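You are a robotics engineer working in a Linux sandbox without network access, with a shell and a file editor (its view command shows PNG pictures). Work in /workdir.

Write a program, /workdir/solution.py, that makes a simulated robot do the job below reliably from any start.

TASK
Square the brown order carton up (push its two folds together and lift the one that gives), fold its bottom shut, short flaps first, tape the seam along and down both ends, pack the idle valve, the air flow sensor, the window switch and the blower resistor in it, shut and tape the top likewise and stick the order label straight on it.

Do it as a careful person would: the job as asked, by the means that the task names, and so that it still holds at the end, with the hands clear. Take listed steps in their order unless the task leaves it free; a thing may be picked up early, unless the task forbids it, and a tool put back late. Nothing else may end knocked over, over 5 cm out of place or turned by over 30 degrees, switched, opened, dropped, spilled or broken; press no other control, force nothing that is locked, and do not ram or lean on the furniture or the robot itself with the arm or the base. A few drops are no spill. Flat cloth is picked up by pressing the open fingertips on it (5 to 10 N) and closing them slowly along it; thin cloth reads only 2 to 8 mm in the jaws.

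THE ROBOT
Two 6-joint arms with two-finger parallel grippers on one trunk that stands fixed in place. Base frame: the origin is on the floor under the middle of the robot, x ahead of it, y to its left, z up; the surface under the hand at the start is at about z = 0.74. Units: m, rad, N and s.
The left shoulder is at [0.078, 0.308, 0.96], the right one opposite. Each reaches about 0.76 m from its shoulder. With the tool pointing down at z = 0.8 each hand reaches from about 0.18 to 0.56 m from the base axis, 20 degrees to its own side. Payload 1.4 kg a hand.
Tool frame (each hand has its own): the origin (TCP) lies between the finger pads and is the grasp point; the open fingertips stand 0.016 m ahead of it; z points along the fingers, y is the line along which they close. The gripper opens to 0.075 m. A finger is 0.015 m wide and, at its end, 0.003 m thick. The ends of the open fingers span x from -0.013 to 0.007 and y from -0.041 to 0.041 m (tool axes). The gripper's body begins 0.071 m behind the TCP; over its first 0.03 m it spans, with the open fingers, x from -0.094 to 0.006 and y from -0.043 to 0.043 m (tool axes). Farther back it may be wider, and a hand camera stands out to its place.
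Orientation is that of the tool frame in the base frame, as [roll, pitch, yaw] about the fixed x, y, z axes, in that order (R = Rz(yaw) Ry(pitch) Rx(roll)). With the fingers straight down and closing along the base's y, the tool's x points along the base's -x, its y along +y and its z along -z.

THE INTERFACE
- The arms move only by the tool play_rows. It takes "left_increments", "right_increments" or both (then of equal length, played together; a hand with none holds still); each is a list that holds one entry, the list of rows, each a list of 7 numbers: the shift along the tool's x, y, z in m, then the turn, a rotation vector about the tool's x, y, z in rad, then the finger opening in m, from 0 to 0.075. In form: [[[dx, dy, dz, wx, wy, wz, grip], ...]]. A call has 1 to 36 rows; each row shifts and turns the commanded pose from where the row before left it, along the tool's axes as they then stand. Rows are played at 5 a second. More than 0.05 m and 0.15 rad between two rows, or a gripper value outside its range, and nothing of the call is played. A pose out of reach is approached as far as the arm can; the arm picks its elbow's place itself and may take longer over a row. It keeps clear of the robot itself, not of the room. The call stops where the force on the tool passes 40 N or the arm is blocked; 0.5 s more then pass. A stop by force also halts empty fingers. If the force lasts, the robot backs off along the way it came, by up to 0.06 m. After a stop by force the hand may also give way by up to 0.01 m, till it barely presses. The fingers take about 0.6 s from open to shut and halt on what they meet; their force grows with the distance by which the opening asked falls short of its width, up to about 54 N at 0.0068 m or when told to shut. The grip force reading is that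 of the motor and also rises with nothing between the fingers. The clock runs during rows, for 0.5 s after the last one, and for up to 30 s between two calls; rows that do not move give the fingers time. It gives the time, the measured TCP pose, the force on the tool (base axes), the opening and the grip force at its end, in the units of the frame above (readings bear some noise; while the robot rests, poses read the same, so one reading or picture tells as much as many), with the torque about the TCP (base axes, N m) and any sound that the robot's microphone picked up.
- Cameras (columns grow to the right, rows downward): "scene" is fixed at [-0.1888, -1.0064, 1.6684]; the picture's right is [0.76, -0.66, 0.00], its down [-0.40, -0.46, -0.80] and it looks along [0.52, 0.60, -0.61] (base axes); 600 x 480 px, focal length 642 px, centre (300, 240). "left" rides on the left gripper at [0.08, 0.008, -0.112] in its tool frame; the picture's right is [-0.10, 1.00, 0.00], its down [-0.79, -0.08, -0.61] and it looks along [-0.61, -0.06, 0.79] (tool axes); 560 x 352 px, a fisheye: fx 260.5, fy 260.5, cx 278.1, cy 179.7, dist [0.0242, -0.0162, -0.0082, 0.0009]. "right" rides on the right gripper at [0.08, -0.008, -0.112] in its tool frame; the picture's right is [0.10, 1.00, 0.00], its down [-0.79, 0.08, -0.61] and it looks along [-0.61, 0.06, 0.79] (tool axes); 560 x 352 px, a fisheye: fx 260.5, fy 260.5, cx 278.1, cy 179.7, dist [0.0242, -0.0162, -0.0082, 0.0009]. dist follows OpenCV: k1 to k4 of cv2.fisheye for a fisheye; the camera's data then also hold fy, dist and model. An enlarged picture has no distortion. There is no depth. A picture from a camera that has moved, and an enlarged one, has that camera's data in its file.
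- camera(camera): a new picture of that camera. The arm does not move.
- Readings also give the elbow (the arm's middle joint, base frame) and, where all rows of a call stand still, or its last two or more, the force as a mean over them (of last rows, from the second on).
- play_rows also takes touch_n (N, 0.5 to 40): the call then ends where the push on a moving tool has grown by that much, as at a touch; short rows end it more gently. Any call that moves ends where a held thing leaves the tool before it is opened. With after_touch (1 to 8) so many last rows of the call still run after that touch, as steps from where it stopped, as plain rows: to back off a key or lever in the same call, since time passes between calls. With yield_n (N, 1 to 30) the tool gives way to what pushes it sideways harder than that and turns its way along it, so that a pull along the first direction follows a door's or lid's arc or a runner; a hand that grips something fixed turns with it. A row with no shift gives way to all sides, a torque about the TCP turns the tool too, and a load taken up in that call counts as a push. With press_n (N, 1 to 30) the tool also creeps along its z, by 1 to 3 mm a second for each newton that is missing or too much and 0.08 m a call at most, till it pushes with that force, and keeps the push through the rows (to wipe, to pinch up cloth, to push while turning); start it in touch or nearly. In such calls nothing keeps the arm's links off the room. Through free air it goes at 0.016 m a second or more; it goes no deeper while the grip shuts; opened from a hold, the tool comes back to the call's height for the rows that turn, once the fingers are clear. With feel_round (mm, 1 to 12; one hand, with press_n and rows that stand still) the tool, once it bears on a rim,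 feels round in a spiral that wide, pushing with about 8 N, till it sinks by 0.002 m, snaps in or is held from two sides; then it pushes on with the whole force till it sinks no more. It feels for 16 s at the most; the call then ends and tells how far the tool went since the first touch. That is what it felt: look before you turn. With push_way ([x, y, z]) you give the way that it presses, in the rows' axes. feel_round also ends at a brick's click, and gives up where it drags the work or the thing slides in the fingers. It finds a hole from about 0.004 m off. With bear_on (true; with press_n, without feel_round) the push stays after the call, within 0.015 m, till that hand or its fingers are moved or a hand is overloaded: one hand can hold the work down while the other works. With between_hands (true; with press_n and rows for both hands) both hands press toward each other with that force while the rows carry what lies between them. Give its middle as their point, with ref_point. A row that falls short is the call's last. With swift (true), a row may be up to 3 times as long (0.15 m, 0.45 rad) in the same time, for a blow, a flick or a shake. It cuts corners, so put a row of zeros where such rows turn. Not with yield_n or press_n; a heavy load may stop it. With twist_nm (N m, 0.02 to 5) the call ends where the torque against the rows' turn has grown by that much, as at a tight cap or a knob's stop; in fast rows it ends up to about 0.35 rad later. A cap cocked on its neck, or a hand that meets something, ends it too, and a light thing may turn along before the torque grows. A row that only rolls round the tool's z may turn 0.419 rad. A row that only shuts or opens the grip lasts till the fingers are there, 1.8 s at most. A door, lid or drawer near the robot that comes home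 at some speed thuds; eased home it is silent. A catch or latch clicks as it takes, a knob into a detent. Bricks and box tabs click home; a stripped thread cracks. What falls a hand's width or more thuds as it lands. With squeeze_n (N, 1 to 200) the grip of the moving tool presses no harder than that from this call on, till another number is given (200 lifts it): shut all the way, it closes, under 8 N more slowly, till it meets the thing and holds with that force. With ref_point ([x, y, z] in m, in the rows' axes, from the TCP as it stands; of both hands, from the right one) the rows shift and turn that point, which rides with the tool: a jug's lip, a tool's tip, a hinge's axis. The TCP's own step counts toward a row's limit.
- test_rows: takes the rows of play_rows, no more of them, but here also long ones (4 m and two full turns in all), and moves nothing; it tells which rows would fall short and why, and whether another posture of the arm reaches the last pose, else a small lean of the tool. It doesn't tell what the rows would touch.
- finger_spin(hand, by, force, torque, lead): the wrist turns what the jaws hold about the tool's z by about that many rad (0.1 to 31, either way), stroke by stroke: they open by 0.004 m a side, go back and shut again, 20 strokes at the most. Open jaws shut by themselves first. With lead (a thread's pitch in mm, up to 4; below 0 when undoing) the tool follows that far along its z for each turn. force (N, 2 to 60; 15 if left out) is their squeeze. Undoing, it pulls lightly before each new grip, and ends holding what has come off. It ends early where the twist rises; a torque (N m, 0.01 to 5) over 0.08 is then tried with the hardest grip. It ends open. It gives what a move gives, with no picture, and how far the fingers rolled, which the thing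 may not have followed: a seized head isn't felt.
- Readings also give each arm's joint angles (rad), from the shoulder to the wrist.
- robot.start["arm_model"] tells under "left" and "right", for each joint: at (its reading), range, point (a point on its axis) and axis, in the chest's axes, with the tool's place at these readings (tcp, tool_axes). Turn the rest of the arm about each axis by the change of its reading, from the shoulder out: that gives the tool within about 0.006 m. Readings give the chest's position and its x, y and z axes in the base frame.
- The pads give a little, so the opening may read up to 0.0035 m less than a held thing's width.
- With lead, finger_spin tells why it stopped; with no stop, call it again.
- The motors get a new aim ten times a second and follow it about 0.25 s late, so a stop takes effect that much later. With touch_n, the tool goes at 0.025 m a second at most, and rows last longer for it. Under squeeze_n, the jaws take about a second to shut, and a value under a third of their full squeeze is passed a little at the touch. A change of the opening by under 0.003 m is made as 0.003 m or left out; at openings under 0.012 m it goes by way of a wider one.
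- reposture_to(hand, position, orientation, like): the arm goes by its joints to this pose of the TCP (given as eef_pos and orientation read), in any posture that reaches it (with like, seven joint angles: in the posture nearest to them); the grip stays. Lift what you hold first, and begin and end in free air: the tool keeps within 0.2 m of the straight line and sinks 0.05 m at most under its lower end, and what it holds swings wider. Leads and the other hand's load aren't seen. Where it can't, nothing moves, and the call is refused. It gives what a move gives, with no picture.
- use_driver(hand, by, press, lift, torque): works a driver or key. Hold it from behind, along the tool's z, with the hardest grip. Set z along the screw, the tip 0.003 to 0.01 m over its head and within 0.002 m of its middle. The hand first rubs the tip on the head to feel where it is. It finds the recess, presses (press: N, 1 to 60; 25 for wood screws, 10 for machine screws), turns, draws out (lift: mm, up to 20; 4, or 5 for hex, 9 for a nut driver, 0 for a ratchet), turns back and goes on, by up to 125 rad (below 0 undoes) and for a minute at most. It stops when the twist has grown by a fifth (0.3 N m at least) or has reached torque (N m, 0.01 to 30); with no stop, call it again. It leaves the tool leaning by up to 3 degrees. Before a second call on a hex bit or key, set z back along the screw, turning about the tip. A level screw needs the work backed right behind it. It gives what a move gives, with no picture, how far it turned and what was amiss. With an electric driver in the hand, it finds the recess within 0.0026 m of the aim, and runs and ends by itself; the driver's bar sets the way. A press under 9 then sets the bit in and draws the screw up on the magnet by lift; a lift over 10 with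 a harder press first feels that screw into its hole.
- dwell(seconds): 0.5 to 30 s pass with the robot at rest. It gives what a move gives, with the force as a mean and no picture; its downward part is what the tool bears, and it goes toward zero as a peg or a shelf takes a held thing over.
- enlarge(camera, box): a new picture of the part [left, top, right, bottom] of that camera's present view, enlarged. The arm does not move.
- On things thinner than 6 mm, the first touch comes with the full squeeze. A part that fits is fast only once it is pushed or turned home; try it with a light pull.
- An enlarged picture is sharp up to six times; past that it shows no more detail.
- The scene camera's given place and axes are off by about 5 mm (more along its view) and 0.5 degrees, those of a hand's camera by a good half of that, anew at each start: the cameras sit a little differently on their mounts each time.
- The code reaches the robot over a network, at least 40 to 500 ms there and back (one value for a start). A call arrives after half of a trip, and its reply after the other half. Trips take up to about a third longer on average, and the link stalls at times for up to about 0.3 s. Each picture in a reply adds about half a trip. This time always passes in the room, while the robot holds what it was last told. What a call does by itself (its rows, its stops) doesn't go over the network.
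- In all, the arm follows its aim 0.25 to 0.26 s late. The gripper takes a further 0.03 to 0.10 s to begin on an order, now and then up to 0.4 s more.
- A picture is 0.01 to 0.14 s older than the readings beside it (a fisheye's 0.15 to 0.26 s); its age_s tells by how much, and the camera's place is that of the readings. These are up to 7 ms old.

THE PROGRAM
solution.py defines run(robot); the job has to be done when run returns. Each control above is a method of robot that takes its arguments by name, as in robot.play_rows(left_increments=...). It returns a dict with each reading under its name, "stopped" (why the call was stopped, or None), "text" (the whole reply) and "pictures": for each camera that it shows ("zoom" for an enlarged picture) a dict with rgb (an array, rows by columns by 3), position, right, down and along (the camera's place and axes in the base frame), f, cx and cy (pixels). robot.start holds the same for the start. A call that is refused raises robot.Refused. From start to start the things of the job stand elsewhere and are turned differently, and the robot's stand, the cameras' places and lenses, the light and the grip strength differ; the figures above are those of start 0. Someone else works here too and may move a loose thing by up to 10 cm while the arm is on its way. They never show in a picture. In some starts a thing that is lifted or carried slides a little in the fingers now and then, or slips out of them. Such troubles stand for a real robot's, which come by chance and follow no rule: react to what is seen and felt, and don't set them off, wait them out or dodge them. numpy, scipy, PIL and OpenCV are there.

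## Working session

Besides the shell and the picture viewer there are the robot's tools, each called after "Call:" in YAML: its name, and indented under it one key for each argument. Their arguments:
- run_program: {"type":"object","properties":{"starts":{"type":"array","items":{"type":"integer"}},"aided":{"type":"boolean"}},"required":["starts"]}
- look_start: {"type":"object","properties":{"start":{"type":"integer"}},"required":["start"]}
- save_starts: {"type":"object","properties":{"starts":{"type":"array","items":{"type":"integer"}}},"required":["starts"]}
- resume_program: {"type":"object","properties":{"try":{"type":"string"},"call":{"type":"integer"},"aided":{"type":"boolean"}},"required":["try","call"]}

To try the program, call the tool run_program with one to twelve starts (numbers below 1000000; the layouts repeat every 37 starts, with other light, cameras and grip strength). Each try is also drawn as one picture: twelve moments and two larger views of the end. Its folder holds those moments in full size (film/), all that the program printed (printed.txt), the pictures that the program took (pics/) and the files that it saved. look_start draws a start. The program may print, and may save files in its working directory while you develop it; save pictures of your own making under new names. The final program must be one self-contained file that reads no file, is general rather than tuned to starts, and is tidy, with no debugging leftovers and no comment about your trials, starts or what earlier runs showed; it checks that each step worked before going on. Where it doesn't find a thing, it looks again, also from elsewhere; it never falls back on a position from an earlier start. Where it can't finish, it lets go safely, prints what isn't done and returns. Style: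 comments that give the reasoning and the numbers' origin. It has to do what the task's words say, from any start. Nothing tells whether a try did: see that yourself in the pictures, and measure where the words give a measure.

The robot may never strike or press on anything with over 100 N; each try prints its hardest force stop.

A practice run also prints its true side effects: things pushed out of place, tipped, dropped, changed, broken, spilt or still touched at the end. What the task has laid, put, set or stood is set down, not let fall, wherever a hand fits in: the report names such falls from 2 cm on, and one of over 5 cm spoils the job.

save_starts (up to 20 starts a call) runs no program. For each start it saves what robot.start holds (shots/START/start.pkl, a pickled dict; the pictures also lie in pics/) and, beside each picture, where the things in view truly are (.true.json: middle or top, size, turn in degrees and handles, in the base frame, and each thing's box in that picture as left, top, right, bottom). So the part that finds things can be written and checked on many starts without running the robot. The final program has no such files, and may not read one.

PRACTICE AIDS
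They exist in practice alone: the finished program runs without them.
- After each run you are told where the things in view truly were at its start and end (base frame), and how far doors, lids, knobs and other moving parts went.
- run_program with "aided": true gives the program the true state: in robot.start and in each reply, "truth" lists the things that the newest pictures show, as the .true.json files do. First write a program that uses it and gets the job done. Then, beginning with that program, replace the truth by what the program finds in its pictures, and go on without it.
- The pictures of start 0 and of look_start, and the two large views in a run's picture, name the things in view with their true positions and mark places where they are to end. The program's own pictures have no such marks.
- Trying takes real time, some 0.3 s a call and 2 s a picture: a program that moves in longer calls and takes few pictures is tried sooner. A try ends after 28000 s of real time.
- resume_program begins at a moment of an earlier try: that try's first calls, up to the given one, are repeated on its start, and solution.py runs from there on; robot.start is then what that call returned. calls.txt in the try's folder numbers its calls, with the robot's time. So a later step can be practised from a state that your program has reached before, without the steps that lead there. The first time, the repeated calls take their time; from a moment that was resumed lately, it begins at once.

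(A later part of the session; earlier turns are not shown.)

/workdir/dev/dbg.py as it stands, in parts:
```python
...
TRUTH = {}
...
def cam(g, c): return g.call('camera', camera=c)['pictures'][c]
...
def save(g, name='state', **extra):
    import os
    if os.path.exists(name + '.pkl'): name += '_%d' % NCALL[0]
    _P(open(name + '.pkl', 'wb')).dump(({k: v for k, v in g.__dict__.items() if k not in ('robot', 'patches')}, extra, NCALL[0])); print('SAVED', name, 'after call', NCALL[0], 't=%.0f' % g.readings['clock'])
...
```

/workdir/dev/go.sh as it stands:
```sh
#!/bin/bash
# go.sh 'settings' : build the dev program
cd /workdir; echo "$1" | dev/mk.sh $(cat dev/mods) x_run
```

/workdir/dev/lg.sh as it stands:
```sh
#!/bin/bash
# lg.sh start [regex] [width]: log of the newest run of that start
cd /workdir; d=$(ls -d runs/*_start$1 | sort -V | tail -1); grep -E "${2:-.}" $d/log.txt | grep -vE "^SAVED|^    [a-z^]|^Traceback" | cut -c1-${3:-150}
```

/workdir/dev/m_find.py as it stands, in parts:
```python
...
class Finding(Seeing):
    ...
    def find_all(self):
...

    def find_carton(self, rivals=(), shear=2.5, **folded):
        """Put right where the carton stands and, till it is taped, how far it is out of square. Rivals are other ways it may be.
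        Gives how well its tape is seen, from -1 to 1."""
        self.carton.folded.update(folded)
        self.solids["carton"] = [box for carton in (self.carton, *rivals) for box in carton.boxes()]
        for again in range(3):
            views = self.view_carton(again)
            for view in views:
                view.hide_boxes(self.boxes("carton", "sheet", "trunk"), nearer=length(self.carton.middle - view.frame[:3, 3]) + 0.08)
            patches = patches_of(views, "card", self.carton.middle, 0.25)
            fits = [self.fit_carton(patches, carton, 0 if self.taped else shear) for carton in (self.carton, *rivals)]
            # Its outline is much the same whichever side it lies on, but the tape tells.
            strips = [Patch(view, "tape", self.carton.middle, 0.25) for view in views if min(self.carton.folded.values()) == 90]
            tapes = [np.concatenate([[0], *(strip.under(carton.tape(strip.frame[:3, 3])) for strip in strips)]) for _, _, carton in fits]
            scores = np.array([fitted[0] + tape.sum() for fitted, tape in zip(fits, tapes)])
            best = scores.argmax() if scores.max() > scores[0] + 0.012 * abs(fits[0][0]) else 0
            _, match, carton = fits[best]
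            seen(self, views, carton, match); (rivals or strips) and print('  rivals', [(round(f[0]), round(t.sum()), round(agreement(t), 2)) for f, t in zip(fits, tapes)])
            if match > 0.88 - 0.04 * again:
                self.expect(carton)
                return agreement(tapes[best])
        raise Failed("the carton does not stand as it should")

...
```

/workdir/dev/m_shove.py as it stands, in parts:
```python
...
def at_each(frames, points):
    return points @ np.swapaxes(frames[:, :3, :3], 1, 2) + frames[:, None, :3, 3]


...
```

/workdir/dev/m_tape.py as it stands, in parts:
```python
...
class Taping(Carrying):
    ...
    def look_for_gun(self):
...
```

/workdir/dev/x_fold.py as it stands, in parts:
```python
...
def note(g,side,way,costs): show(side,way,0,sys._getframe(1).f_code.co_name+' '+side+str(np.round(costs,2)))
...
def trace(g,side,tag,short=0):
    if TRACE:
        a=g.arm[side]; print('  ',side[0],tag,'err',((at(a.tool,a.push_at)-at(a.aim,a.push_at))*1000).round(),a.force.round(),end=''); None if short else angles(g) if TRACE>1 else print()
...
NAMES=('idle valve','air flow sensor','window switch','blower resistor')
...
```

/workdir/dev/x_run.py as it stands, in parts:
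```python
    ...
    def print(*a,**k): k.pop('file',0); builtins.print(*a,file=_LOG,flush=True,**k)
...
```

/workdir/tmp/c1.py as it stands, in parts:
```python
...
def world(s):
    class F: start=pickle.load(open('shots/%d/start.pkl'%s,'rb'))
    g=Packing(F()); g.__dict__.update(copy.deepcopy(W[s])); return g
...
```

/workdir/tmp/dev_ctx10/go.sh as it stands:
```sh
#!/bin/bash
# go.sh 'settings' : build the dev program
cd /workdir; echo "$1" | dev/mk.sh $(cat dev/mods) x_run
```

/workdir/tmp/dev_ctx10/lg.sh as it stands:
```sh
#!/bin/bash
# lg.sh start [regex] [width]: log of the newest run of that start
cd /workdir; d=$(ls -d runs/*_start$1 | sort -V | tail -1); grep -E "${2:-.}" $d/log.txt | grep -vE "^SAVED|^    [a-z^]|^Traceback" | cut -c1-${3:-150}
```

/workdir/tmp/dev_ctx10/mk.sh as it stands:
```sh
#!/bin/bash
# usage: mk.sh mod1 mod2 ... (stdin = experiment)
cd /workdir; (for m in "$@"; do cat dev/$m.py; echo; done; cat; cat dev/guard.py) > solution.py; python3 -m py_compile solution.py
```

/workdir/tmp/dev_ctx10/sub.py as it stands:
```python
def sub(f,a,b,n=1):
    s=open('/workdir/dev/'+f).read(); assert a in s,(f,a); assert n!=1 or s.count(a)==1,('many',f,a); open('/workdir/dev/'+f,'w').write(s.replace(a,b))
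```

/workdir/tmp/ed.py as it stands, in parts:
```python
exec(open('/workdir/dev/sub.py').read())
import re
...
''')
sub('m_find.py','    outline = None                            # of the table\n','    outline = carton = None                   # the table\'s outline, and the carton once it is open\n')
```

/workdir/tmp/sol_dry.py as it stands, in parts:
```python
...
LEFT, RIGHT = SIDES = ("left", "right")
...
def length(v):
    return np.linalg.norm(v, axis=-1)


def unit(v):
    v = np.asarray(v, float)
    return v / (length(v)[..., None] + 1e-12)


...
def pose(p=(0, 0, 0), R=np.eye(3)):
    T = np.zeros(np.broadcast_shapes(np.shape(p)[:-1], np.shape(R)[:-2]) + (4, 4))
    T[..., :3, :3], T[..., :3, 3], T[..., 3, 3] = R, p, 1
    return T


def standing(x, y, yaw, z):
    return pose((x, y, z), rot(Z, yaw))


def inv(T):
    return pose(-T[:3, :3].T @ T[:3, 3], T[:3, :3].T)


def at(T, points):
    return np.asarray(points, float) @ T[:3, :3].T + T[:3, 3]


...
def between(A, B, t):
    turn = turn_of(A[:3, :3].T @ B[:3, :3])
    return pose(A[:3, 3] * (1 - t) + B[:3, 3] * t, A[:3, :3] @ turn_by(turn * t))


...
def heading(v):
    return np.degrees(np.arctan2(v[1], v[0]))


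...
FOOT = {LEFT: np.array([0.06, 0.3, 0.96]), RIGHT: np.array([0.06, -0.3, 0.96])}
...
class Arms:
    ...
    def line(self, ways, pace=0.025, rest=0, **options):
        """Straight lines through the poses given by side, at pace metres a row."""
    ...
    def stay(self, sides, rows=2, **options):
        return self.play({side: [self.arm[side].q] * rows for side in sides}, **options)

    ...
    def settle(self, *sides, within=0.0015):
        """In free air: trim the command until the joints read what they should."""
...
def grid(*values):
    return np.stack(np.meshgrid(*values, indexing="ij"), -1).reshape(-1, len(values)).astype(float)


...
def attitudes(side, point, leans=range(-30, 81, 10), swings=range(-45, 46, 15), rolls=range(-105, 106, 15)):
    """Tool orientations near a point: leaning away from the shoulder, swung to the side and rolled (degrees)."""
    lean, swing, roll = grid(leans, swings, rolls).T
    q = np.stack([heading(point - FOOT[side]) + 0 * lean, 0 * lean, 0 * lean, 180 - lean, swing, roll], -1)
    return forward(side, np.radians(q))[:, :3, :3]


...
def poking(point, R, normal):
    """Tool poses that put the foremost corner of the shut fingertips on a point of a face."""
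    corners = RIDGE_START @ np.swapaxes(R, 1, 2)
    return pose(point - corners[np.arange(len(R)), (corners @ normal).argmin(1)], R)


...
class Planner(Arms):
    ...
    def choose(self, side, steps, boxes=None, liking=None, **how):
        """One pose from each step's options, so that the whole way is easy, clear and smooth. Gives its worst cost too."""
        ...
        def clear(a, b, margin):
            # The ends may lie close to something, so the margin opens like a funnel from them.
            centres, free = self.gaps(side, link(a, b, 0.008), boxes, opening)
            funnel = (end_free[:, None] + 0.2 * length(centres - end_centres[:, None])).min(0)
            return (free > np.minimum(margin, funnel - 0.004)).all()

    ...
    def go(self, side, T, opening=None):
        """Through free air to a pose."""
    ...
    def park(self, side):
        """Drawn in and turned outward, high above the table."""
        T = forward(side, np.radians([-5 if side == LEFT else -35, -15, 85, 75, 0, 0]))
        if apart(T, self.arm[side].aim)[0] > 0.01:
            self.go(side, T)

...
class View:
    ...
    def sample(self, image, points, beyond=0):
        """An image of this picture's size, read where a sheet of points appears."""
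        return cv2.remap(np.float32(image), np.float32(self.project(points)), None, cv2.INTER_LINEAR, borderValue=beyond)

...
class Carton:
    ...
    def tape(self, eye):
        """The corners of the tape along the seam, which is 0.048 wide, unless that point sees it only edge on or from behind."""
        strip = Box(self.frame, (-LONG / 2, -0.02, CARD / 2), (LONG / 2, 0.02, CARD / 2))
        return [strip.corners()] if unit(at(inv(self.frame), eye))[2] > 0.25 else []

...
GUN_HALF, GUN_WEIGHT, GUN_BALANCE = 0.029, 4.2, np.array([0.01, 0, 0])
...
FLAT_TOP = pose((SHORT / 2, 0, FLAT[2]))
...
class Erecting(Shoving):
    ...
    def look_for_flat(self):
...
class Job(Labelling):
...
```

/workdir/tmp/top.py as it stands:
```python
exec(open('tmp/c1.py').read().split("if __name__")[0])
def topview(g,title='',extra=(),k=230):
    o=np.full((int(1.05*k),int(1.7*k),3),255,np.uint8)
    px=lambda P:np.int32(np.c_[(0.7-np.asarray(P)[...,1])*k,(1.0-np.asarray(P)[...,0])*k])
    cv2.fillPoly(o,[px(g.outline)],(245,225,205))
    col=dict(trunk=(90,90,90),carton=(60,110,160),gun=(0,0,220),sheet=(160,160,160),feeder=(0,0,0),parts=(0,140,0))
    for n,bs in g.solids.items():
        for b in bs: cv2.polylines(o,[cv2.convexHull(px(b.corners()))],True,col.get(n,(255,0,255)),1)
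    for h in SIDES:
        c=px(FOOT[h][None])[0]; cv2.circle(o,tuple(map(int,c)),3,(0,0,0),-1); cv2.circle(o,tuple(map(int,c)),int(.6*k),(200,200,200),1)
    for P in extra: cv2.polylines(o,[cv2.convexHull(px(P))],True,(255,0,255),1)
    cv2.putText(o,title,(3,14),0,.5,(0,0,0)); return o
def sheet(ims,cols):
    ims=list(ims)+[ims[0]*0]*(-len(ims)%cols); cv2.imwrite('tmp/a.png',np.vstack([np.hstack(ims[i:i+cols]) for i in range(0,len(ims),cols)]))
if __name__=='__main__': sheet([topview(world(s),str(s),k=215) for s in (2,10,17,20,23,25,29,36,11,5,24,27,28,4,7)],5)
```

```bash
cd /workdir; python3 - <<'E'
exec(open('/workdir/dev/sub.py').read())
sub('m_find.py','''    def find_carton(self, rivals''','''    def gapes(self, views, carton):
        """For a carton just turned over: 1 if its opening is as unevenly lit as an inside (by 0.3 and more), -1 if as evenly as a wall."""
        opening = at(carton.frame, grid(np.linspace(-0.1, 0.1, 20), np.linspace(-0.065, 0.065, 14), [-carton.height]))
        lights = [view.sample(np.where(view.hidden, np.nan, view.light), opening[None], np.nan) for view in views]
        spreads = [np.ptp(np.nanpercentile(light, (15, 85))) for light in lights if np.isfinite(light).sum() > 60]
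        return np.clip((max(spreads, default=0.2) - 0.2) / 0.1, -1, 1) * (carton.frame[2, 2] < -0.5)

    def find_carton(self, rivals''')
sub('m_find.py','''fitted[0] + tape.sum() for fitted, tape in zip(fits, tapes)''','''area * (1 + 0.06 * self.gapes(views, carton)) + tape.sum() for (area, _, carton), tape in zip(fits, tapes)''')
sub('m_find.py',"but the tape tells.","but its tape and its opening tell.")
E
cat dev/m_erect.py; cat > tmp/e5.py <<'E'
exec(open('tmp/top.py').read().split("if __name__=='__main__': sheet")[0])
sheet([topview(world(s),str(s),k=215) for s in (0,10,33,7,5,4,25,29,27,3,32,12)],4)
E
python3 tmp/worlds3.py >/dev/null; python3 tmp/e5.py
```

```text
# ------------------------------------------------------------------ squaring the carton up

# The hinges of the lower and of the raised fold, in the flat carton's frame. It gapes by 2 degrees, which gives a push
# only 3.5 mm of leverage, and each millimetre that a fingertip bears beside a hinge takes half a millimetre of that away.
FOLDS = np.array([[-LONG / 2, 0, 0.003], [LONG / 2 + SHORT, 0, 0.0105]])
FLAT = np.array([(LONG + SHORT) / 2, WALL / 2 + FLAP, 0.012])      # half its length, half its width, and its height
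FLAT_TOP = pose((SHORT / 2, 0, FLAT[2]))


def prodding(flat, fold, higher=0.0):
    """Tool poses with one finger on the table and a corner of the other on a fold, and how unlike the best one each is."""
    inward = -np.sign(fold[0])
    tilt, aside, twist, turned = grid(range(20, 51, 5), range(-55, 56, 5), range(-40, 41, 10), (1, -1)).T
    pointing = inward * np.tan(np.radians(tilt))[:, None] * X + np.tan(np.radians(aside))[:, None] * Y - Z
    R = frame_zy(pointing, turned[:, None] * arm_plane(np.radians(twist))[0])
    corners = RIDGE_START @ np.swapaxes(R, 1, 2)
    corners = np.take_along_axis(corners, np.argsort(-inward * corners[..., :1], 1), 1)
    behind = np.concatenate([corners[:, 1:] - corners[:, :1], RIDGE_WAY @ np.swapaxes(R, 1, 2)], 1)
    sharp = np.degrees(np.arctan2(-inward * behind[..., 0], np.abs(behind[..., 2]))).min(1)
    parting = inward * turned[:, None] * R[:, :, 1]
    opening = (fold[2] + higher + np.minimum(behind[:, :3, 2].min(1), 0)) / np.maximum(parting[:, 2], 0.01)
    liking = (np.maximum(12 - sharp, 0) / 12) ** 2 + (aside / 100) ** 2 + (twist / 80) ** 2 + (np.minimum(opening, 0) / 0.002) ** 2
    good = (liking < 1.5) & (parting[:, 2] > 0.25)
    tips = corners[:, 0] + parting * opening[:, None] / 2
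    return (flat @ pose(fold + higher * Z - tips, R))[good], liking[good]


def fold_arc(flat, angle, radius=SHORT):
    """How the fold that gives has moved when the carton has opened by that angle."""
    return pose(flat[:3, :3] @ (rot(Y, -angle) @ (radius * X) - SHORT * X))


class Erecting(Shoving):

    def plan_opening(self, flat, higher=0.0):
        """The hand that lifts, its pose on the raised fold, the other's pose on the lower fold, and the cost."""
        along = flat[:3, 0]
        lifter, boxes = RIGHT if along[1] < 0.3 else LEFT, self.boxes("carton")
        options, liking = prodding(flat, FOLDS[0])
        stop, first = self.easiest(other(lifter), options, [pose(-0.008 * along), pose(0.03 * Z - 0.01 * along)], boxes, liking,
                                   touching=4, opening=0, alone=True)
        options, liking = prodding(flat, FOLDS[1], higher)
        lift, second = self.easiest(lifter, options, [fold_arc(flat, angle) for angle in (90, 45, 136)] + [pose(0.01 * along)], boxes, liking,
                                    touching=4, opening=0.015, alone=True)
        # Leaning over, its wall hangs 44 degrees above the table beyond the lower fold.
        wall = at(flat @ pose(FOLDS[0], rot(Y, -136)), grid(np.linspace(0.04, SHORT, 6), np.linspace(-1, 1, 7) * FLAT[1], [0]))
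        return lifter, lift, stop, max(first, second) + over(0.015 - min(box.distance(wall).min() for box in boxes), 0.01)

    def look_for_flat(self):
        points, views = at(self.flat @ FLAT_TOP, Box.SIGNS * FLAT * 1.2), []
        for side in SIDES:
            self.park(side)
        for again in range(3):
            views += [self.look_at(side, points, 0.42, again) for side in SIDES]
            with suppress(Failed):
                return self.find_flat(views)
        raise Failed("the flat carton is not in sight")

    def clear_flat(self):
        """Shove the flat carton to where both hands get at its folds."""
        card, hands = Box(pose(), -FLAT, FLAT * (1, 1, 0)), Box(pose(), (-FLAT[0] - 0.04, -0.03, 0), (FLAT[0] + 0.04, 0.02, 0))
        for attempt in range(12):
            top = self.flat @ FLAT_TOP
            yaw = heading(top[:3, 0])
            places = all_standing(np.arange(0.36, 0.55, 0.025), np.arange(-0.45, 0, 0.025), np.clip(yaw, (-100, -115), (-80, -70)), top[2, 3])
            costs = over(0.015 - self.room_round(places, card), 0.01) + over(0.05 - self.room_round(places, hands, 1), 0.04) + 10 * remoteness(places, top)
            goal = self.better_place(top, places[np.argsort(costs)[:50:2]], lambda place: self.plan_opening(place @ inv(FLAT_TOP))[3], 1.3 + 0.2 * attempt)
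            if goal is None:
                return
            self.flat = self.shove(top, card.placed(top), GYRATION, goal, self.solids["carton"]) @ inv(FLAT_TOP)
            self.solids["carton"] = flat_boxes(self.flat)
            self.look_for_flat()
            print('  flat now', (self.flat @ FLAT_TOP)[:2, 3].round(3), round(heading(self.flat[:3, 0])))

    def square_up(self):
        """The hands' height is known to a millimetre or two, so a fold that does not give is tried higher and lower."""
        for higher in (0, 0.0015, -0.0015, 0.003, 0.0007, -0.0007, 0.002, -0.003):
            self.clear_flat()
            try:
                if self.open_carton(higher):
                    return self.find_carton(shear=6)
            except Failed as trouble:
                print("MISSED", trouble)
                self.let_go()
            self.look_for_flat()
        raise Failed("the carton does not open")

    def open_carton(self, higher=0.0):
        """One fingertip stands behind the lower fold. The other pushes the raised fold towards it and lifts it.
        Tells whether the fold gave."""
        along = self.flat[:3, 0]
        flat = pose(-0.005 * along) @ self.flat            # where it will lie once it is pushed up to the first fingertip
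        lifter, lift, stop, cost = self.plan_opening(flat, higher)
        stopper = other(lifter)
        note(self, lifter, [lift], [cost]); note(self, stopper, [stop], [cost])

        def push(angle, force):
            """Gives how much farther apart the fingertips stay than the folds would be."""
            inward = flat[:3, :3] @ rot(Y, -0.45 * angle) @ -X
            self.line({lifter: fold_arc(flat, angle) @ lift, stopper: stop}, pace=0.004 if angle < 20 else 0.01, rest=3 * (angle < 10),
                      push={lifter: force * inward, stopper: 0.65 * force * along - 0.2 * force * Z})
            trace(self, stopper, angle, 1); trace(self, lifter, angle)
            lifting, stopping = (self.arm[side].tip - at(self.arm[side].aim, TIP) for side in (lifter, stopper))
            return (lifting - stopping) @ along

        self.go_both({lifter: pose(0.014 * along + 0.03 * Z) @ lift, stopper: pose(0.03 * Z) @ stop})
        self.set_grip(lifter, 2 * (at(lift, RIDGE_START)[:, 2].min() - self.table) / abs(lift[2, 1]), 1)
        self.settle(*SIDES)
        self.line({stopper: stop, lifter: pose(0.014 * along) @ lift}, pace=0.006, push=dict.fromkeys(SIDES, -Z))
        self.line({lifter: lift}, pace=0.004)
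        print('gap', self.arm[lifter].grip, self.arm[lifter].gap); trace(self, lifter, 'in', 1)
        # The fold gives from about 10 N on. The arms bend by some 6 mm; more, and a fingertip has slipped off.
        gave = push(0, 7) > -0.016
        if gave:
            for angle, force in ((0, 11), (6, 13), (7, 20), (16, 15)):
                push(angle, force)
            # If the carton has risen flat instead, its folds are now 0.024 farther apart.
            gave = -0.02 < push(40, 7) < 0.003
        if not gave:
            self.line({lifter: pose(0.004 * Z) @ lift, stopper: stop}, pace=0.008, push={lifter: -3 * along, stopper: -Z})
            self.line({lifter: [pose(0.012 * along + z * Z) @ lift for z in (0.004, 0.04)], stopper: [stop, pose(0.04 * Z) @ stop]},
                      pace=0.008, push=dict.fromkeys(SIDES, 0 * Z))
            return False
        for angle in (60, 80):
            push(angle, 6)
        self.lean_over(lifter, lift, flat, 136, 25)
        return True

    def lean_over(self, side, groove, flat, until, seconds):
        """The corners spring back by some 45 degrees, so the carton is held leaning that far past square.
        The fingertip bears down on it, or it would slide away instead."""
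        def on_top(angle):
            return pose(0.003 * Z - 0.01 * flat[:3, 0]) @ fold_arc(flat, angle) @ groove

        self.line({side: on_top(85)}, pace=0.004, push={side: -9 * Z})
        self.line({other(side): pose(0.03 * Z - 0.01 * flat[:3, 0]) @ self.arm[other(side)].aim}, pace=0.01, push={other(side): 0 * Z})
        self.solids["carton"] = [Box(flat, (-0.12, -0.14, 0), (0.15, 0.14, 0.18))]
        self.make_room(side)
        trace(self, side, 85)
        self.line({side: [on_top(angle) for angle in np.linspace(95, until, 5)]}, pace=0.01, push={side: -3 * Z})
        self.wait(seconds)
        trace(self, side, until)
        self.line({side: [on_top(angle) for angle in np.linspace(until, 105, 4)] + [pose(0.035 * Z) @ on_top(95)]}, pace=0.012, push={side: 0 * Z})
        self.expect(Carton(flat @ pose((0, -WALL / 2, (SHORT + CARD) / 2), rot(X, 90)), WALL + FLAP))
```

View /workdir/tmp/a.png

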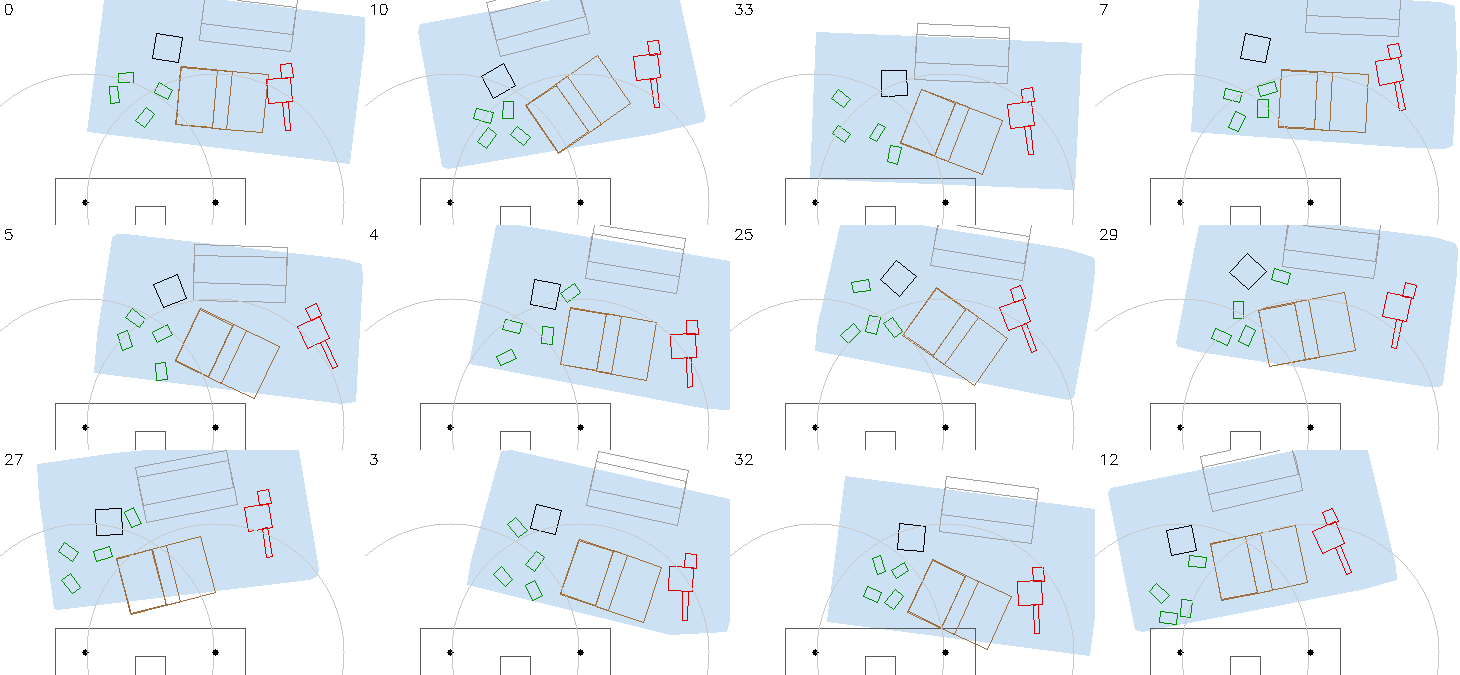

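```bash
cd /workdir; dev/go.sh 'LAST=4'; python3 dev/dry.py 10 7 0 33 5 -p | grep -vE "^gap|^$|SAVED" | cut -c1-130 | uniq -c | awk '!s[$0]++' | head -120
```

```text
      1 10: lay_guR 6.5, SHOVE13, SHOVE13, SHOVE13, SHOVE13, SHOVE13, SHOVE13, SHOVE13, SHOVE13, SHOVE13, SHOVE13, SHOVE13, SHOVE13, open_
      1 == 0 finding the things [0] t=0
      1 == 1 making room [0] t=42
      1   handle 0.97 1000.0
      1 == 2 squaring the carton up [0] t=78
      1   cost here 146.8 best 1.6
      1   shove from [ 0.515 -0.292] -55 to [ 0.541 -0.278] -71 goal [ 0.485 -0.15 ] -70
      1   flat now [ 0.541 -0.278] -71
      1   cost here 16.8 best 1.2
      1   shove from [ 0.541 -0.278] -71 to [ 0.549 -0.307] -81 goal [ 0.435 -0.325] -80
      1   flat now [ 0.549 -0.307] -81
      1   cost here 18.7 best 1.8
      1   shove from [ 0.549 -0.307] -81 to [ 0.55  -0.317] -81 goal [ 0.435 -0.3  ] -81
      1   flat now [ 0.55  -0.317] -81
      1   cost here 25.4 best 1.8
      1   shove from [ 0.55  -0.317] -81 to [ 0.549 -0.307] -84 goal [ 0.435 -0.3  ] -81
      1   flat now [ 0.549 -0.307] -84
      1   cost here 14.8 best 1.3
      1   shove from [ 0.549 -0.307] -84 to [ 0.55  -0.317] -84 goal [ 0.46 -0.3 ] -84
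      1   flat now [ 0.55  -0.317] -84
      1   cost here 21.2 best 1.3
      1   shove from [ 0.55  -0.317] -84 to [ 0.549 -0.307] -88 goal [ 0.46 -0.3 ] -84
      1   flat now [ 0.549 -0.307] -88
      1   cost here 13.7 best 0.7
      1   shove from [ 0.549 -0.307] -88 to [ 0.549 -0.317] -88 goal [ 0.46  -0.325] -88
      1   flat now [ 0.549 -0.317] -88
      1   cost here 16.3 best 0.7
      1   shove from [ 0.549 -0.317] -88 to [ 0.55  -0.327] -88 goal [ 0.46  -0.325] -88
      1   flat now [ 0.55  -0.327] -88
      1   cost here 22.3 best 0.7
      1   shove from [ 0.55  -0.327] -88 to [ 0.56  -0.327] -88 goal [ 0.46  -0.325] -88
      1   flat now [ 0.56  -0.327] -88
      1   cost here 24.1 best 0.7
      1   shove from [ 0.56  -0.327] -88 to [ 0.56  -0.317] -91 goal [ 0.46  -0.325] -88
      1   flat now [ 0.56  -0.317] -91
      1   cost here 15.2 best 1.1
      1   shove from [ 0.56  -0.317] -91 to [ 0.559 -0.327] -91 goal [ 0.485 -0.35 ] -91
      1   flat now [ 0.559 -0.327] -91
      1   cost here 18.4 best 1.1
      1   shove from [ 0.559 -0.327] -91 to [ 0.559 -0.337] -91 goal [ 0.485 -0.35 ] -91
      1   flat now [ 0.559 -0.337] -91
      1 == 3 standing it up [0] t=463
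      1   work cost inf
      1   work cost 1.0
      1 DONE 4
      1 7: SHOVE6, SHOVE6, SHOVE6, lay_guR 13.7, shift_R 8.9, SHOVE13, shoveR 2.7, SHOVE13, SHOVE13, SHOVE13, SHOVE13, workplR 3.0, workpl
      1 == 2 squaring the carton up [0] t=89
      1   cost here 8.3 best 0.9
      1   shove from [ 0.531 -0.362] -93 to [ 0.532 -0.352] -95 goal [ 0.485 -0.25 ] -93
      1   flat now [ 0.532 -0.352] -95
      1   cost here 8.5 best 0.7
      1   shove from [ 0.532 -0.352] -95 to [ 0.492 -0.346] -105 goal [ 0.485 -0.25 ] -95
      1   flat now [ 0.492 -0.346] -105
      1   cost here 8.2 best 1.1
      1   shove from [ 0.492 -0.346] -105 to [ 0.502 -0.348] -100 goal [ 0.485 -0.25 ] -100
      1   flat now [ 0.502 -0.348] -100
      1   cost here 10.0 best 1.0
      1   shove from [ 0.502 -0.348] -100 to [ 0.463 -0.341] -100 goal [ 0.485 -0.25 ] -100
      1   flat now [ 0.463 -0.341] -100
      1   cost here 11.7 best 1.0
      1   shove from [ 0.463 -0.341] -100 to [ 0.478 -0.252] -100 goal [ 0.485 -0.25 ] -100
      1   flat now [ 0.478 -0.252] -100
      1   cost here 0.5 best 0.5
      1 == 3 standing it up [0] t=274
      1   work cost 31.9
      1   work cost 7.5
      1 0: SHOVE13, SHOVE13, SHOVE13, SHOVE13, SHOVE13, SHOVE13, SHOVE13, SHOVE13, open_cR 3.8, open_cL 3.8, workplR 2.1, workplR 3.4, wor
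      1 == 2 squaring the carton up [0] t=80
      1   cost here 4.9 best 1.2
      1   shove from [ 0.536 -0.333] -95 to [ 0.521 -0.39 ] -115 goal [ 0.435 -0.35 ] -95
      1   flat now [ 0.521 -0.39 ] -115
      1   cost here 112.5 best 0.7
      1   shove from [ 0.521 -0.39 ] -115 to [ 0.549 -0.4  ] -100 goal [ 0.435 -0.35 ] -100
      1   flat now [ 0.549 -0.4  ] -100
      1   cost here 12.6 best 0.8
      1   shove from [ 0.549 -0.4  ] -100 to [ 0.548 -0.41 ] -100 goal [ 0.46 -0.35] -100
      1   flat now [ 0.548 -0.41 ] -100
      1   cost here 16.5 best 0.8
      1   shove from [ 0.548 -0.41 ] -100 to [ 0.549 -0.4  ] -98 goal [ 0.46 -0.35] -100
      1   flat now [ 0.549 -0.4  ] -98
      1   cost here 11.9 best 0.9
      1   shove from [ 0.549 -0.4  ] -98 to [ 0.548 -0.41 ] -98 goal [ 0.435 -0.35 ] -98
      1   flat now [ 0.548 -0.41 ] -98
      1   cost here 11.7 best 0.9
      1   shove from [ 0.548 -0.41 ] -98 to [ 0.546 -0.42 ] -98 goal [ 0.435 -0.35 ] -98
      1   flat now [ 0.546 -0.42 ] -98
      1   cost here 14.8 best 0.9
      1   shove from [ 0.546 -0.42 ] -98 to [ 0.548 -0.41 ] -97 goal [ 0.435 -0.35 ] -98
      1   flat now [ 0.548 -0.41 ] -97
      1   cost here 12.9 best 0.8
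      1   shove from [ 0.548 -0.41 ] -97 to [ 0.55 -0.35] -86 goal [ 0.435 -0.325] -97
      1   flat now [ 0.55 -0.35] -86
      1   cost here 3.2 best 2.7
      1 == 3 standing it up [0] t=350
      1   work cost 3.1
      1 33: SHOVE13, SHOVE13, SHOVE13, SHOVE13, SHOVE13, SHOVE13, SHOVE13, SHOVE13, SHOVE13, SHOVE13, SHOVE13, SHOVE13, open_cR 5.6, open_
      1 == 2 squaring the carton up [0] t=42
      1   cost here 5.6 best 0.4
      1   shove from [ 0.386 -0.331] -111 to [ 0.395 -0.335] -111 goal [ 0.385 -0.375] -111
      1   flat now [ 0.395 -0.335] -111
      1   cost here 5.8 best 0.4
      1   shove from [ 0.395 -0.335] -111 to [ 0.386 -0.331] -111 goal [ 0.36  -0.375] -111
      1   flat now [ 0.386 -0.331] -111
      1 == 3 standing it up [0] t=394
      1   work cost 1.5
      1 5: SHOVE13 => ok (sim 196 cpu 14)
      1   cost here 1.8 best 0.3
      1   shove from [ 0.4   -0.357] -115 to [ 0.385 -0.404] -98 goal [ 0.385 -0.4  ] -100
      1   flat now [ 0.385 -0.404] -98
      1   cost here 0.1 best 0.1
      1 == 3 standing it up [0] t=146
```

```bash
cd /workdir; cat >> dev/m_shove.py <<'E'

    def plan_drag(self, side, spots, boxes):
        R = attitudes(side, spots.mean(0), range(0, 76, 5), rolls=range(-45, 46, 15))
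        return self.choose(side, [poking(spot, R, Z) for spot in spots], [boxes] * len(spots), [1 + R[:, 2, 2]] * len(spots),
                           touching=4, opening=0, alone=True)

    def drag(self, frame, goal, spots, own):
        """Fingertips bear on a thing's top and take it along, for they hold better than the table. spots: by side, in its frame."""
        frames, boxes = np.array([between(frame, goal, t) for t in np.linspace(0, 1, 4)]), [box for box in self.boxes() if box not in own]
        ways = {side: self.plan_drag(side, at_each(frames, np.array([spot]))[:, 0], boxes)[0] for side, spot in spots.items()}
        for side, spot in spots.items(): note(self, side, ways[side], [self.plan_drag(side, at_each(frames, np.array([spot]))[:, 0], boxes)[1]])
        for side in SIDES:
            self.park(side)
        for side, way in ways.items():
            self.go(side, pose(0.025 * Z) @ way[0], 0)
        self.settle(*ways, within=0.003)
        self.line({side: way[0] for side, way in ways.items()}, pace=0.008)
        self.stay(ways, 3, push=dict.fromkeys(ways, -PRESS * Z))
        for side in ways: trace(self, side, 'on')
        self.line(ways, pace=0.006)
        for side in ways: trace(self, side, 'there')
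        self.line({side: pose(0.04 * Z) @ way[-1] for side, way in ways.items()}, pace=0.008, push=dict.fromkeys(ways, 0 * Z))
E
cat > tmp/e1.py <<'E'
def run(robot):
    global PRESS
    g=Job(robot); g.find_all(); save(g,'found')
    def tr(n):
        TRUTH.clear()
        for c in ('scene','left','right'): cam(g,c)
        for k in n: k in TRUTH and print('   ',k,TRUTH[k].get('centre'),TRUTH[k].get('yaw'),TRUTH[k].get('tilt'),TRUTH[k].get('now'))
    PRESS=6
    top=g.flat@FLAT_TOP; goal=standing(.46,top[1,3]+.02,-85,top[2,3]); print('flat',top[:2,3],heading(top[:3,0]),goal[:2,3])
    g.drag(top,goal,{LEFT:(-.1,-.03,-.003),RIGHT:(.1,-.03,0)},g.solids['carton']); g.flat=goal@inv(FLAT_TOP); g.look_for_flat(); print((g.flat@FLAT_TOP)[:2,3],heading(g.flat[:3,0])); tr(['left wall'])
    r=np.array([[length(p[:2,3]-FOOT[s][:2]) for s in SIDES] for p in g.parts]); 
    for k in np.argsort(-r.min(1))[:2]:
        side=SIDES[r[k].argmin()]; p=g.parts[k]
        goal=pose(.05*unit((FOOT[side]-p[:3,3])*(1,1,0)))@p; print('part',p[:2,3],goal[:2,3]); tr(NAMES)
        g.drag(p,goal,{side:(0,0,.026)},[g.solids['parts'][k]]); g.park(side); tr(NAMES)
    PRESS=14
    goal=pose(.05*unit((FOOT[RIGHT]-g.gun[:3,3])*(1,0.3,0)))@g.gun; print('gun',g.gun[:2,3],goal[:2,3]); tr(['red tape gun'])
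    g.drag(g.gun,goal,{RIGHT:(.015,.003,GUN_HALF)},g.solids['gun']); g.look_for_gun(); tr(['red tape gun'])
E
dev/go.sh "$(cat tmp/e1.py)"
```

```text
(no output)
```

Call:
run_program:
  starts: [29,10,4]
  aided: true

```text
start 29: the program ran to its end; ended at 174 s after 100 calls; force stops 0; side effects: none; picture: runs/081_start29/film.png
truly, at the start (base frame, m): brown order carton middle [0.499, -0.179, 0.743], turned -76.0 degrees; idle valve middle [0.757, -0.128, 0.759], turned 103.0 degrees; brown order carton inside top [0.456, -0.189, 0.83], turned -76.0 degrees; air flow sensor middle [0.597, 0.058, 0.754], turned 2.0 degrees; window switch middle [0.475, 0.014, 0.757], turned -21.0 degrees; blower resistor middle [0.468, 0.131, 0.756], turned -107.0 degrees; order label middle [0.759, 0.041, 0.816], turned -128.0 degrees; brown order carton left bottom flap middle [0.404, -0.165, 0.75], turned to 0.0 degrees (shut 90.0, open 0.0); brown order carton front bottom flap middle [0.408, -0.201, 0.743], turned to 0.0 degrees (shut 90.0, open 0.0); brown order carton back bottom flap middle [0.448, -0.366, 0.753], turned to 0.0 degrees (shut 90.0, open 0.0); brown order carton left wall middle [0.491, -0.144, 0.75], turned to 2.0 degrees (shut 90.0, open 0.0); brown order carton back wall middle [0.539, -0.344, 0.753], turned to 178.0 degrees (shut 90.0, open 0.0); brown order carton left top flap middle [0.578, -0.123, 0.75], turned to 0.0 degrees (shut 90.0, open 0.0); brown order carton front top flap middle [0.59, -0.157, 0.743], turned to 0.0 degrees (shut 90.0, open 0.0); brown order carton back top flap middle [0.63, -0.322, 0.753], turned to 0.0 degrees (shut 90.0, open 0.0)
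truly, at the end (base frame, m): brown order carton middle [0.471, -0.165, 0.743], turned -79.0 degrees; idle valve middle [0.755, -0.129, 0.759], turned 103.0 degrees; brown order carton inside top [0.427, -0.174, 0.83], turned -79.0 degrees; air flow sensor middle [0.547, 0.078, 0.754], turned 8.0 degrees; window switch middle [0.475, 0.014, 0.757], turned -21.0 degrees; blower resistor middle [0.468, 0.131, 0.756], turned -107.0 degrees; order label middle [0.759, 0.041, 0.816], turned -128.0 degrees; red tape gun middle [0.567, -0.657, 0.77], turned -10.0 degrees; brown order carton right wall middle [0.51, -0.367, 0.746], turned to 2.0 degrees (shut 90.0, open 0.0); leaflet middle [0.886, -0.354, 0.874], turned -96.0 degrees; brown order carton back top flap middle [0.596, -0.314, 0.753], turned to 0.0 degrees (shut 90.0, open 0.0); brown order carton back wall middle [0.503, -0.332, 0.753], turned to 178.0 degrees (shut 90.0, open 0.0); brown order carton right bottom flap middle [0.422, -0.384, 0.746], turned to -0.0 degrees (shut 90.0, open 0.0); brown order carton back bottom flap middle [0.411, -0.35, 0.753], turned to 0.0 degrees (shut 90.0, open 0.0)
truly, parts that move: brown order carton left bottom flap turns from 90 (shut) to 0 (open) degrees: 0 at the start, 0 to 0 on the way, 0 at the end; brown order carton front bottom flap turns from 90 (shut) to 0 (open) degrees: 0 at the start, 0 to 0 on the way, 0 at the end; brown order carton back bottom flap turns from 90 (shut) to 0 (open) degrees: 0 at the start, 0 to 0 on the way, 0 at the end; brown order carton left wall turns from 90 (shut) to 0 (open) degrees: 2 at the start, 2 to 2 on the way, 2 at the end; brown order carton back wall turns from 90 (shut) to 0 (open) degrees: 178 at the start, 178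 to 178 on the way, 178 at the end; brown order carton left top flap turns from 90 (shut) to 0 (open) degrees: 0 at the start, 0 to 0 on the way, 0 at the end; brown order carton front top flap turns from 90 (shut) to 0 (open) degrees: 0 at the start, 0 to 0 on the way, 0 at the end; brown order carton back top flap turns from 90 (shut) to 0 (open) degrees: 0 at the start, 0 to 0 on the way, 0 at the end

start 10: the program ran to its end; ended at 199 s after 95 calls; force stops 0; side effects: none; picture: runs/081_start10/film.png
truly, at the start (base frame, m): brown order carton middle [0.478, -0.214, 0.741], turned -54.0 degrees; idle valve middle [0.491, 0.044, 0.757], turned -6.0 degrees; brown order carton inside top [0.442, -0.24, 0.827], turned -54.0 degrees; air flow sensor middle [0.372, -0.018, 0.752], turned -130.0 degrees; window switch middle [0.361, 0.134, 0.754], turned 146.0 degrees; blower resistor middle [0.467, 0.156, 0.754], turned 75.0 degrees; order label middle [0.607, 0.078, 0.814], turned -59.0 degrees; brown order carton left bottom flap middle [0.384, -0.238, 0.748], turned to 0.0 degrees (shut 90.0, open 0.0); brown order carton front bottom flap middle [0.402, -0.268, 0.741], turned to 0.0 degrees (shut 90.0, open 0.0); brown order carton left wall middle [0.457, -0.185, 0.748], turned to 2.0 degrees (shut 90.0, open 0.0); brown order carton back bottom flap middle [0.501, -0.406, 0.751], turned to 0.0 degrees (shut 90.0, open 0.0); brown order carton back wall middle [0.577, -0.351, 0.751], turned to 178.0 degrees (shut 90.0, open 0.0); brown order carton left top flap middle [0.53, -0.132, 0.748], turned to 0.0 degrees (shut 90.0, open 0.0); brown order carton front top flap middle [0.554, -0.159, 0.741], turned to 0.0 degrees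 (shut 90.0, open 0.0); brown order carton back top flap middle [0.653, -0.297, 0.751], turned to 0.0 degrees (shut 90.0, open 0.0)
truly, at the end (base frame, m): brown order carton middle [0.466, -0.183, 0.741], turned -74.0 degrees; idle valve middle [0.475, 0.053, 0.757], turned -5.0 degrees; brown order carton inside top [0.423, -0.195, 0.827], turned -74.0 degrees; air flow sensor middle [0.372, -0.018, 0.752], turned -130.0 degrees; window switch middle [0.361, 0.134, 0.754], turned 146.0 degrees; blower resistor middle [0.427, 0.168, 0.754], turned 76.0 degrees; order label middle [0.607, 0.078, 0.814], turned -59.0 degrees; red tape gun middle [0.632, -0.598, 0.768], turned 6.0 degrees
truly, parts that move: brown order carton left bottom flap turns from 90 (shut) to 0 (open) degrees: 0 at the start, 0 to 0 on the way, 0 at the end; brown order carton front bottom flap turns from 90 (shut) to 0 (open) degrees: 0 at the start, 0 to 0 on the way, 0 at the end; brown order carton left wall turns from 90 (shut) to 0 (open) degrees: 2 at the start, 2 to 2 on the way, 2 at the end; brown order carton back bottom flap turns from 90 (shut) to 0 (open) degrees: 0 at the start, 0 to 0 on the way, 0 at the end; brown order carton back wall turns from 90 (shut) to 0 (open) degrees: 178 at the start, 178 to 178 on the way, 178 at the end; brown order carton left top flap turns from 90 (shut) to 0 (open) degrees: 0 at the start, 0 to 0 on the way, 0 at the end; brown order carton front top flap turns from 90 (shut) to 0 (open) degrees: 0 at the start, 0 to 0 on the way, 0 at the end; brown order carton back top flap turns from 90 (shut) to 0 (open) degrees: 0 at the start, 0 to 0 on the way, 0 at the end

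start 4: the program ran to its end; ended at 171 s after 93 calls; force stops 0; side effects: none; picture: runs/081_start4/film.png
truly, at the start (base frame, m): brown order carton middle [0.463, -0.358, 0.74], turned -102.0 degrees; idle valve middle [0.684, -0.271, 0.756], turned -60.0 degrees; brown order carton inside top [0.419, -0.349, 0.826], turned -102.0 degrees; air flow sensor middle [0.393, 0.039, 0.751], turned 114.0 degrees; window switch middle [0.492, -0.155, 0.753], turned 173.0 degrees; blower resistor middle [0.541, 0.003, 0.753], turned 75.0 degrees; order label middle [0.66, -0.148, 0.813], turned -102.0 degrees; brown order carton left bottom flap middle [0.382, -0.305, 0.746], turned to 0.0 degrees (shut 90.0, open 0.0); brown order carton front bottom flap middle [0.371, -0.339, 0.74], turned to 0.0 degrees (shut 90.0, open 0.0); brown order carton left wall middle [0.47, -0.323, 0.746], turned to 2.0 degrees (shut 90.0, open 0.0); brown order carton back bottom flap middle [0.336, -0.505, 0.749], turned to 0.0 degrees (shut 90.0, open 0.0); brown order carton right bottom flap middle [0.333, -0.54, 0.743], turned to -0.0 degrees (shut 90.0, open 0.0); brown order carton back wall middle [0.428, -0.524, 0.749], turned to 178.0 degrees (shut 90.0, open 0.0); brown order carton left top flap middle [0.558, -0.342, 0.746], turned to 0.0 degrees (shut 90.0, open 0.0); brown order carton front top flap middle [0.555, -0.377, 0.74], turned to 0.0 degrees (shut 90.0, open 0.0); brown order carton right wall middle [0.421, -0.559, 0.743], turned to 2.0 degrees (shut 90.0, open 0.0)
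truly, at the end (base frame, m): brown order carton middle [0.451, -0.342, 0.74], turned -91.0 degrees; idle valve middle [0.646, -0.274, 0.756], turned -62.0 degrees; brown order carton inside top [0.406, -0.341, 0.826], turned -91.0 degrees; air flow sensor middle [0.393, 0.039, 0.751], turned 114.0 degrees; window switch middle [0.492, -0.155, 0.753], turned 173.0 degrees; blower resistor middle [0.505, 0.028, 0.753], turned 87.0 degrees; order label middle [0.66, -0.148, 0.813], turned -102.0 degrees; red tape gun middle [0.359, -0.771, 0.767], turned -2.0 degrees; brown order carton right bottom flap middle [0.356, -0.545, 0.743], turned to 0.0 degrees (shut 90.0, open 0.0); brown order carton back bottom flap middle [0.353, -0.51, 0.749], turned to 0.0 degrees (shut 90.0, open 0.0); brown order carton back wall middle [0.447, -0.512, 0.749], turned to 178.0 degrees (shut 90.0, open 0.0); brown order carton right top flap middle [0.536, -0.549, 0.743], turned to -0.0 degrees (shut 90.0, open 0.0); brown order carton back top flap middle [0.54, -0.514, 0.749], turned to 0.0 degrees (shut 90.0, open 0.0); brown order carton front bottom flap middle [0.357, -0.34, 0.74], turned to 0.0 degrees (shut 90.0, open 0.0)
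truly, parts that move: brown order carton left bottom flap turns from 90 (shut) to 0 (open) degrees: 0 at the start, 0 to 0 on the way, 0 at the end; brown order carton front bottom flap turns from 90 (shut) to 0 (open) degrees: 0 at the start, 0 to 0 on the way, 0 at the end; brown order carton left wall turns from 90 (shut) to 0 (open) degrees: 2 at the start, 2 to 2 on the way, 2 at the end; brown order carton back bottom flap turns from 90 (shut) to 0 (open) degrees: 0 at the start, 0 to 0 on the way, 0 at the end; brown order carton right bottom flap turns from 90 (shut) to 0 (open) degrees: -0 at the start, -0 to -0 on the way, 0 at the end; brown order carton back wall turns from 90 (shut) to 0 (open) degrees: 178 at the start, 178 to 178 on the way, 178 at the end; brown order carton left top flap turns from 90 (shut) to 0 (open) degrees: 0 at the start, 0 to 0 on the way, 0 at the end; brown order carton front top flap turns from 90 (shut) to 0 (open) degrees: 0 at the start, 0 to 0 on the way, 0 at the end
```

```bash
cd /workdir; for s in 29 10 4; do dev/lg.sh $s . 130| awk '!s[$0]++'; done
```

```text
  gun match 0.97 [ 0.581 -0.703  0.76 ] [-23. -33. -10.] -1.4
  parts [29] 0.760 -0.165 y74 m0.82 | 0.483 -0.007 y-23 m0.90 | 0.479 0.112 y69 m0.83 | 0.602 0.032 y0 m0.58
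flat [ 0.5117 -0.2849] -78.94105374611925 [ 0.46   -0.2649]
drag left[0.23] [(40, -3, -42), (35, -2, -42), (30, -2, -42), (25, -1, -43)]
drag right[0.03] [(15, 1, 27), (10, 1, 27), (5, 0, 27), (0, 0, 27)]
   l on err [ 2. -1.  9.] [-5.  6. 10.]
   r on err [-4.  1. -0.] [ 0. -1. 11.]
   l there err [ 19. -10.  11.] [-3.  4.  6.]
   r there err [37. -9.  2.] [ 6. -0. 10.]
[ 0.4791 -0.2714] -81.38502711259662
part [ 0.7604 -0.1652] [ 0.7113 -0.1746]
drag right[0.87] [(60, 3, 43), (55, 3, 43), (50, 3, 43), (45, 2, 43)]
   r on err [ 1. -2.  1.] [-5. -0.  7.]
   r there err [-19.  -7. -29.] [ 0.  1. -1.]
part [0.6015 0.0325] [0.5567 0.0546]
drag left[0.18] [(35, 2, 42), (30, 2, 42), (25, 2, 42), (20, 1, 42)]
   l on err [ 1. -1. -1.] [0. 0. 9.]
   l there err [10. -4.  0.] [-5.  3.  6.]
gun [ 0.5809 -0.7031] [ 0.5322 -0.6918]
drag right[0.36] [(50, -3, -42), (45, -3, -42), (40, -2, -43), (35, -1, -43)]
   r on err [ -6.   3. -14.] [-1. -0. 18.]
   r there err [ 12.   7. -12.] [-3.  4. 12.]
  gun match 0.98 [ 0.538 -0.682  0.76 ] [-29. -25. -10.] -2.1
  gun match 0.98 [ 0.652 -0.622  0.764] [-16. -13.  -4.] 0.5
  parts [29] 0.488 0.034 y-1 m0.85 | 0.358 0.131 y-36 m0.95 | 0.462 0.150 y74 m0.85 | 0.367 -0.024 y48 m0.61
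flat [ 0.5148 -0.2919] -55.33463960714369 [ 0.46   -0.2719]
drag left[0.23] [(40, 3, 42), (35, 2, 42), (30, 2, 42), (30, 1, 43)]
drag right[0.03] [(15, -1, -41), (10, -1, -41), (5, 0, -41), (0, 0, -40)]
   l on err [-1.  2. -2.] [-1.  1. 11.]
   r on err [ 0. -1. -1.] [ 2. -1.  9.]
   l there err [-3. -5.  0.] [ 4. -8.  4.]
   r there err [28. -3.  3.] [ 8. -2.  3.]
[ 0.478  -0.2724] -74.87020292309118
part [0.4879 0.0341] [0.4454 0.0605]
drag left[0.03] [(15, 1, 41), (10, 1, 41), (5, 0, 41), (0, 0, 41)]
   l on err [-3.  2.  7.] [ 0. -1. 12.]
   l there err [ 28. -14.   9.] [-3.  3.  6.]
part [0.4619 0.1497] [0.415  0.1673]
drag left[0.02] [(10, 1, 41), (5, 0, 41), (0, 0, 40), (0, 0, 40)]
   l on err [-4.  1. -6.] [ 1. -0.  7.]
   l there err [ 9. -2. -4.] [ 6. -2.  2.]
gun [ 0.6516 -0.6217] [ 0.6023 -0.6137]
drag right[0.36] [(50, 2, 43), (45, 2, 43), (45, 3, 42), (40, 3, 42)]
   r on err [ -4.  -1. -15.] [-1.  0. 14.]
   r there err [ -0.   3. -10.] [1. 2. 8.]
  gun match 0.97 [ 0.614 -0.609  0.764] [-18. -11.  -4.] -0.3
  gun match 0.95 [ 0.399 -0.789  0.762]
  parts [29] 0.683 -0.257 y-50 m0.84 | 0.487 -0.148 y-3 m0.92 | 0.528 0.014 y76 m0.83 | 0.384 0.045 y-65 m0.70
flat [ 0.4474 -0.4337] -100.00977582732659 [ 0.46   -0.4137]
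drag left[4.44] [(60, 3, 43), (60, 3, 43), (60, 3, 43), (55, 3, 43)]
drag right[0] [(0, 0, 38), (0, 0, 40), (0, 0, 41), (0, 0, 42)]
   l on err [-1. -0. -4.] [ 0. -1.  7.]
   r on err [-2. -1. -1.] [-2. -1. 11.]
   l there err [-9. -2. -7.] [-4.  8.  8.]
   r there err [-17.  -3.   1.] [-8.  0.  8.]
[ 0.4472 -0.4187] -89.81067386394284
part [ 0.6829 -0.2569] [ 0.633  -0.2603]
drag right[0.23] [(40, 2, 42), (35, 2, 42), (30, 2, 42), (25, 2, 42)]
   r on err [-2.  3.  1.] [-1. -2. 11.]
   r there err [12.  1.  3.] [-6.  1.  6.]
part [0.5279 0.0144] [0.4852 0.0405]
drag left[0.06] [(20, 1, 42), (15, 1, 41), (10, 1, 41), (5, 0, 41)]
   l on err [ -5.   0. -13.] [ 4. -4.  6.]
   l there err [  2.  -2. -10.] [-6.  5.  2.]
gun [ 0.3985 -0.7888] [ 0.3526 -0.7689]
drag right[0.18] [(35, -3, -41), (30, -2, -41), (25, -1, -42), (20, -1, -43)]
   r on err [ -8.   5. -10.] [-2.  6. 18.]
   r there err [24. -7. -7.] [-0.  4. 10.]
  gun match 0.99 [ 0.369 -0.763  0.762] [10.  8. -5.] 1.7
```

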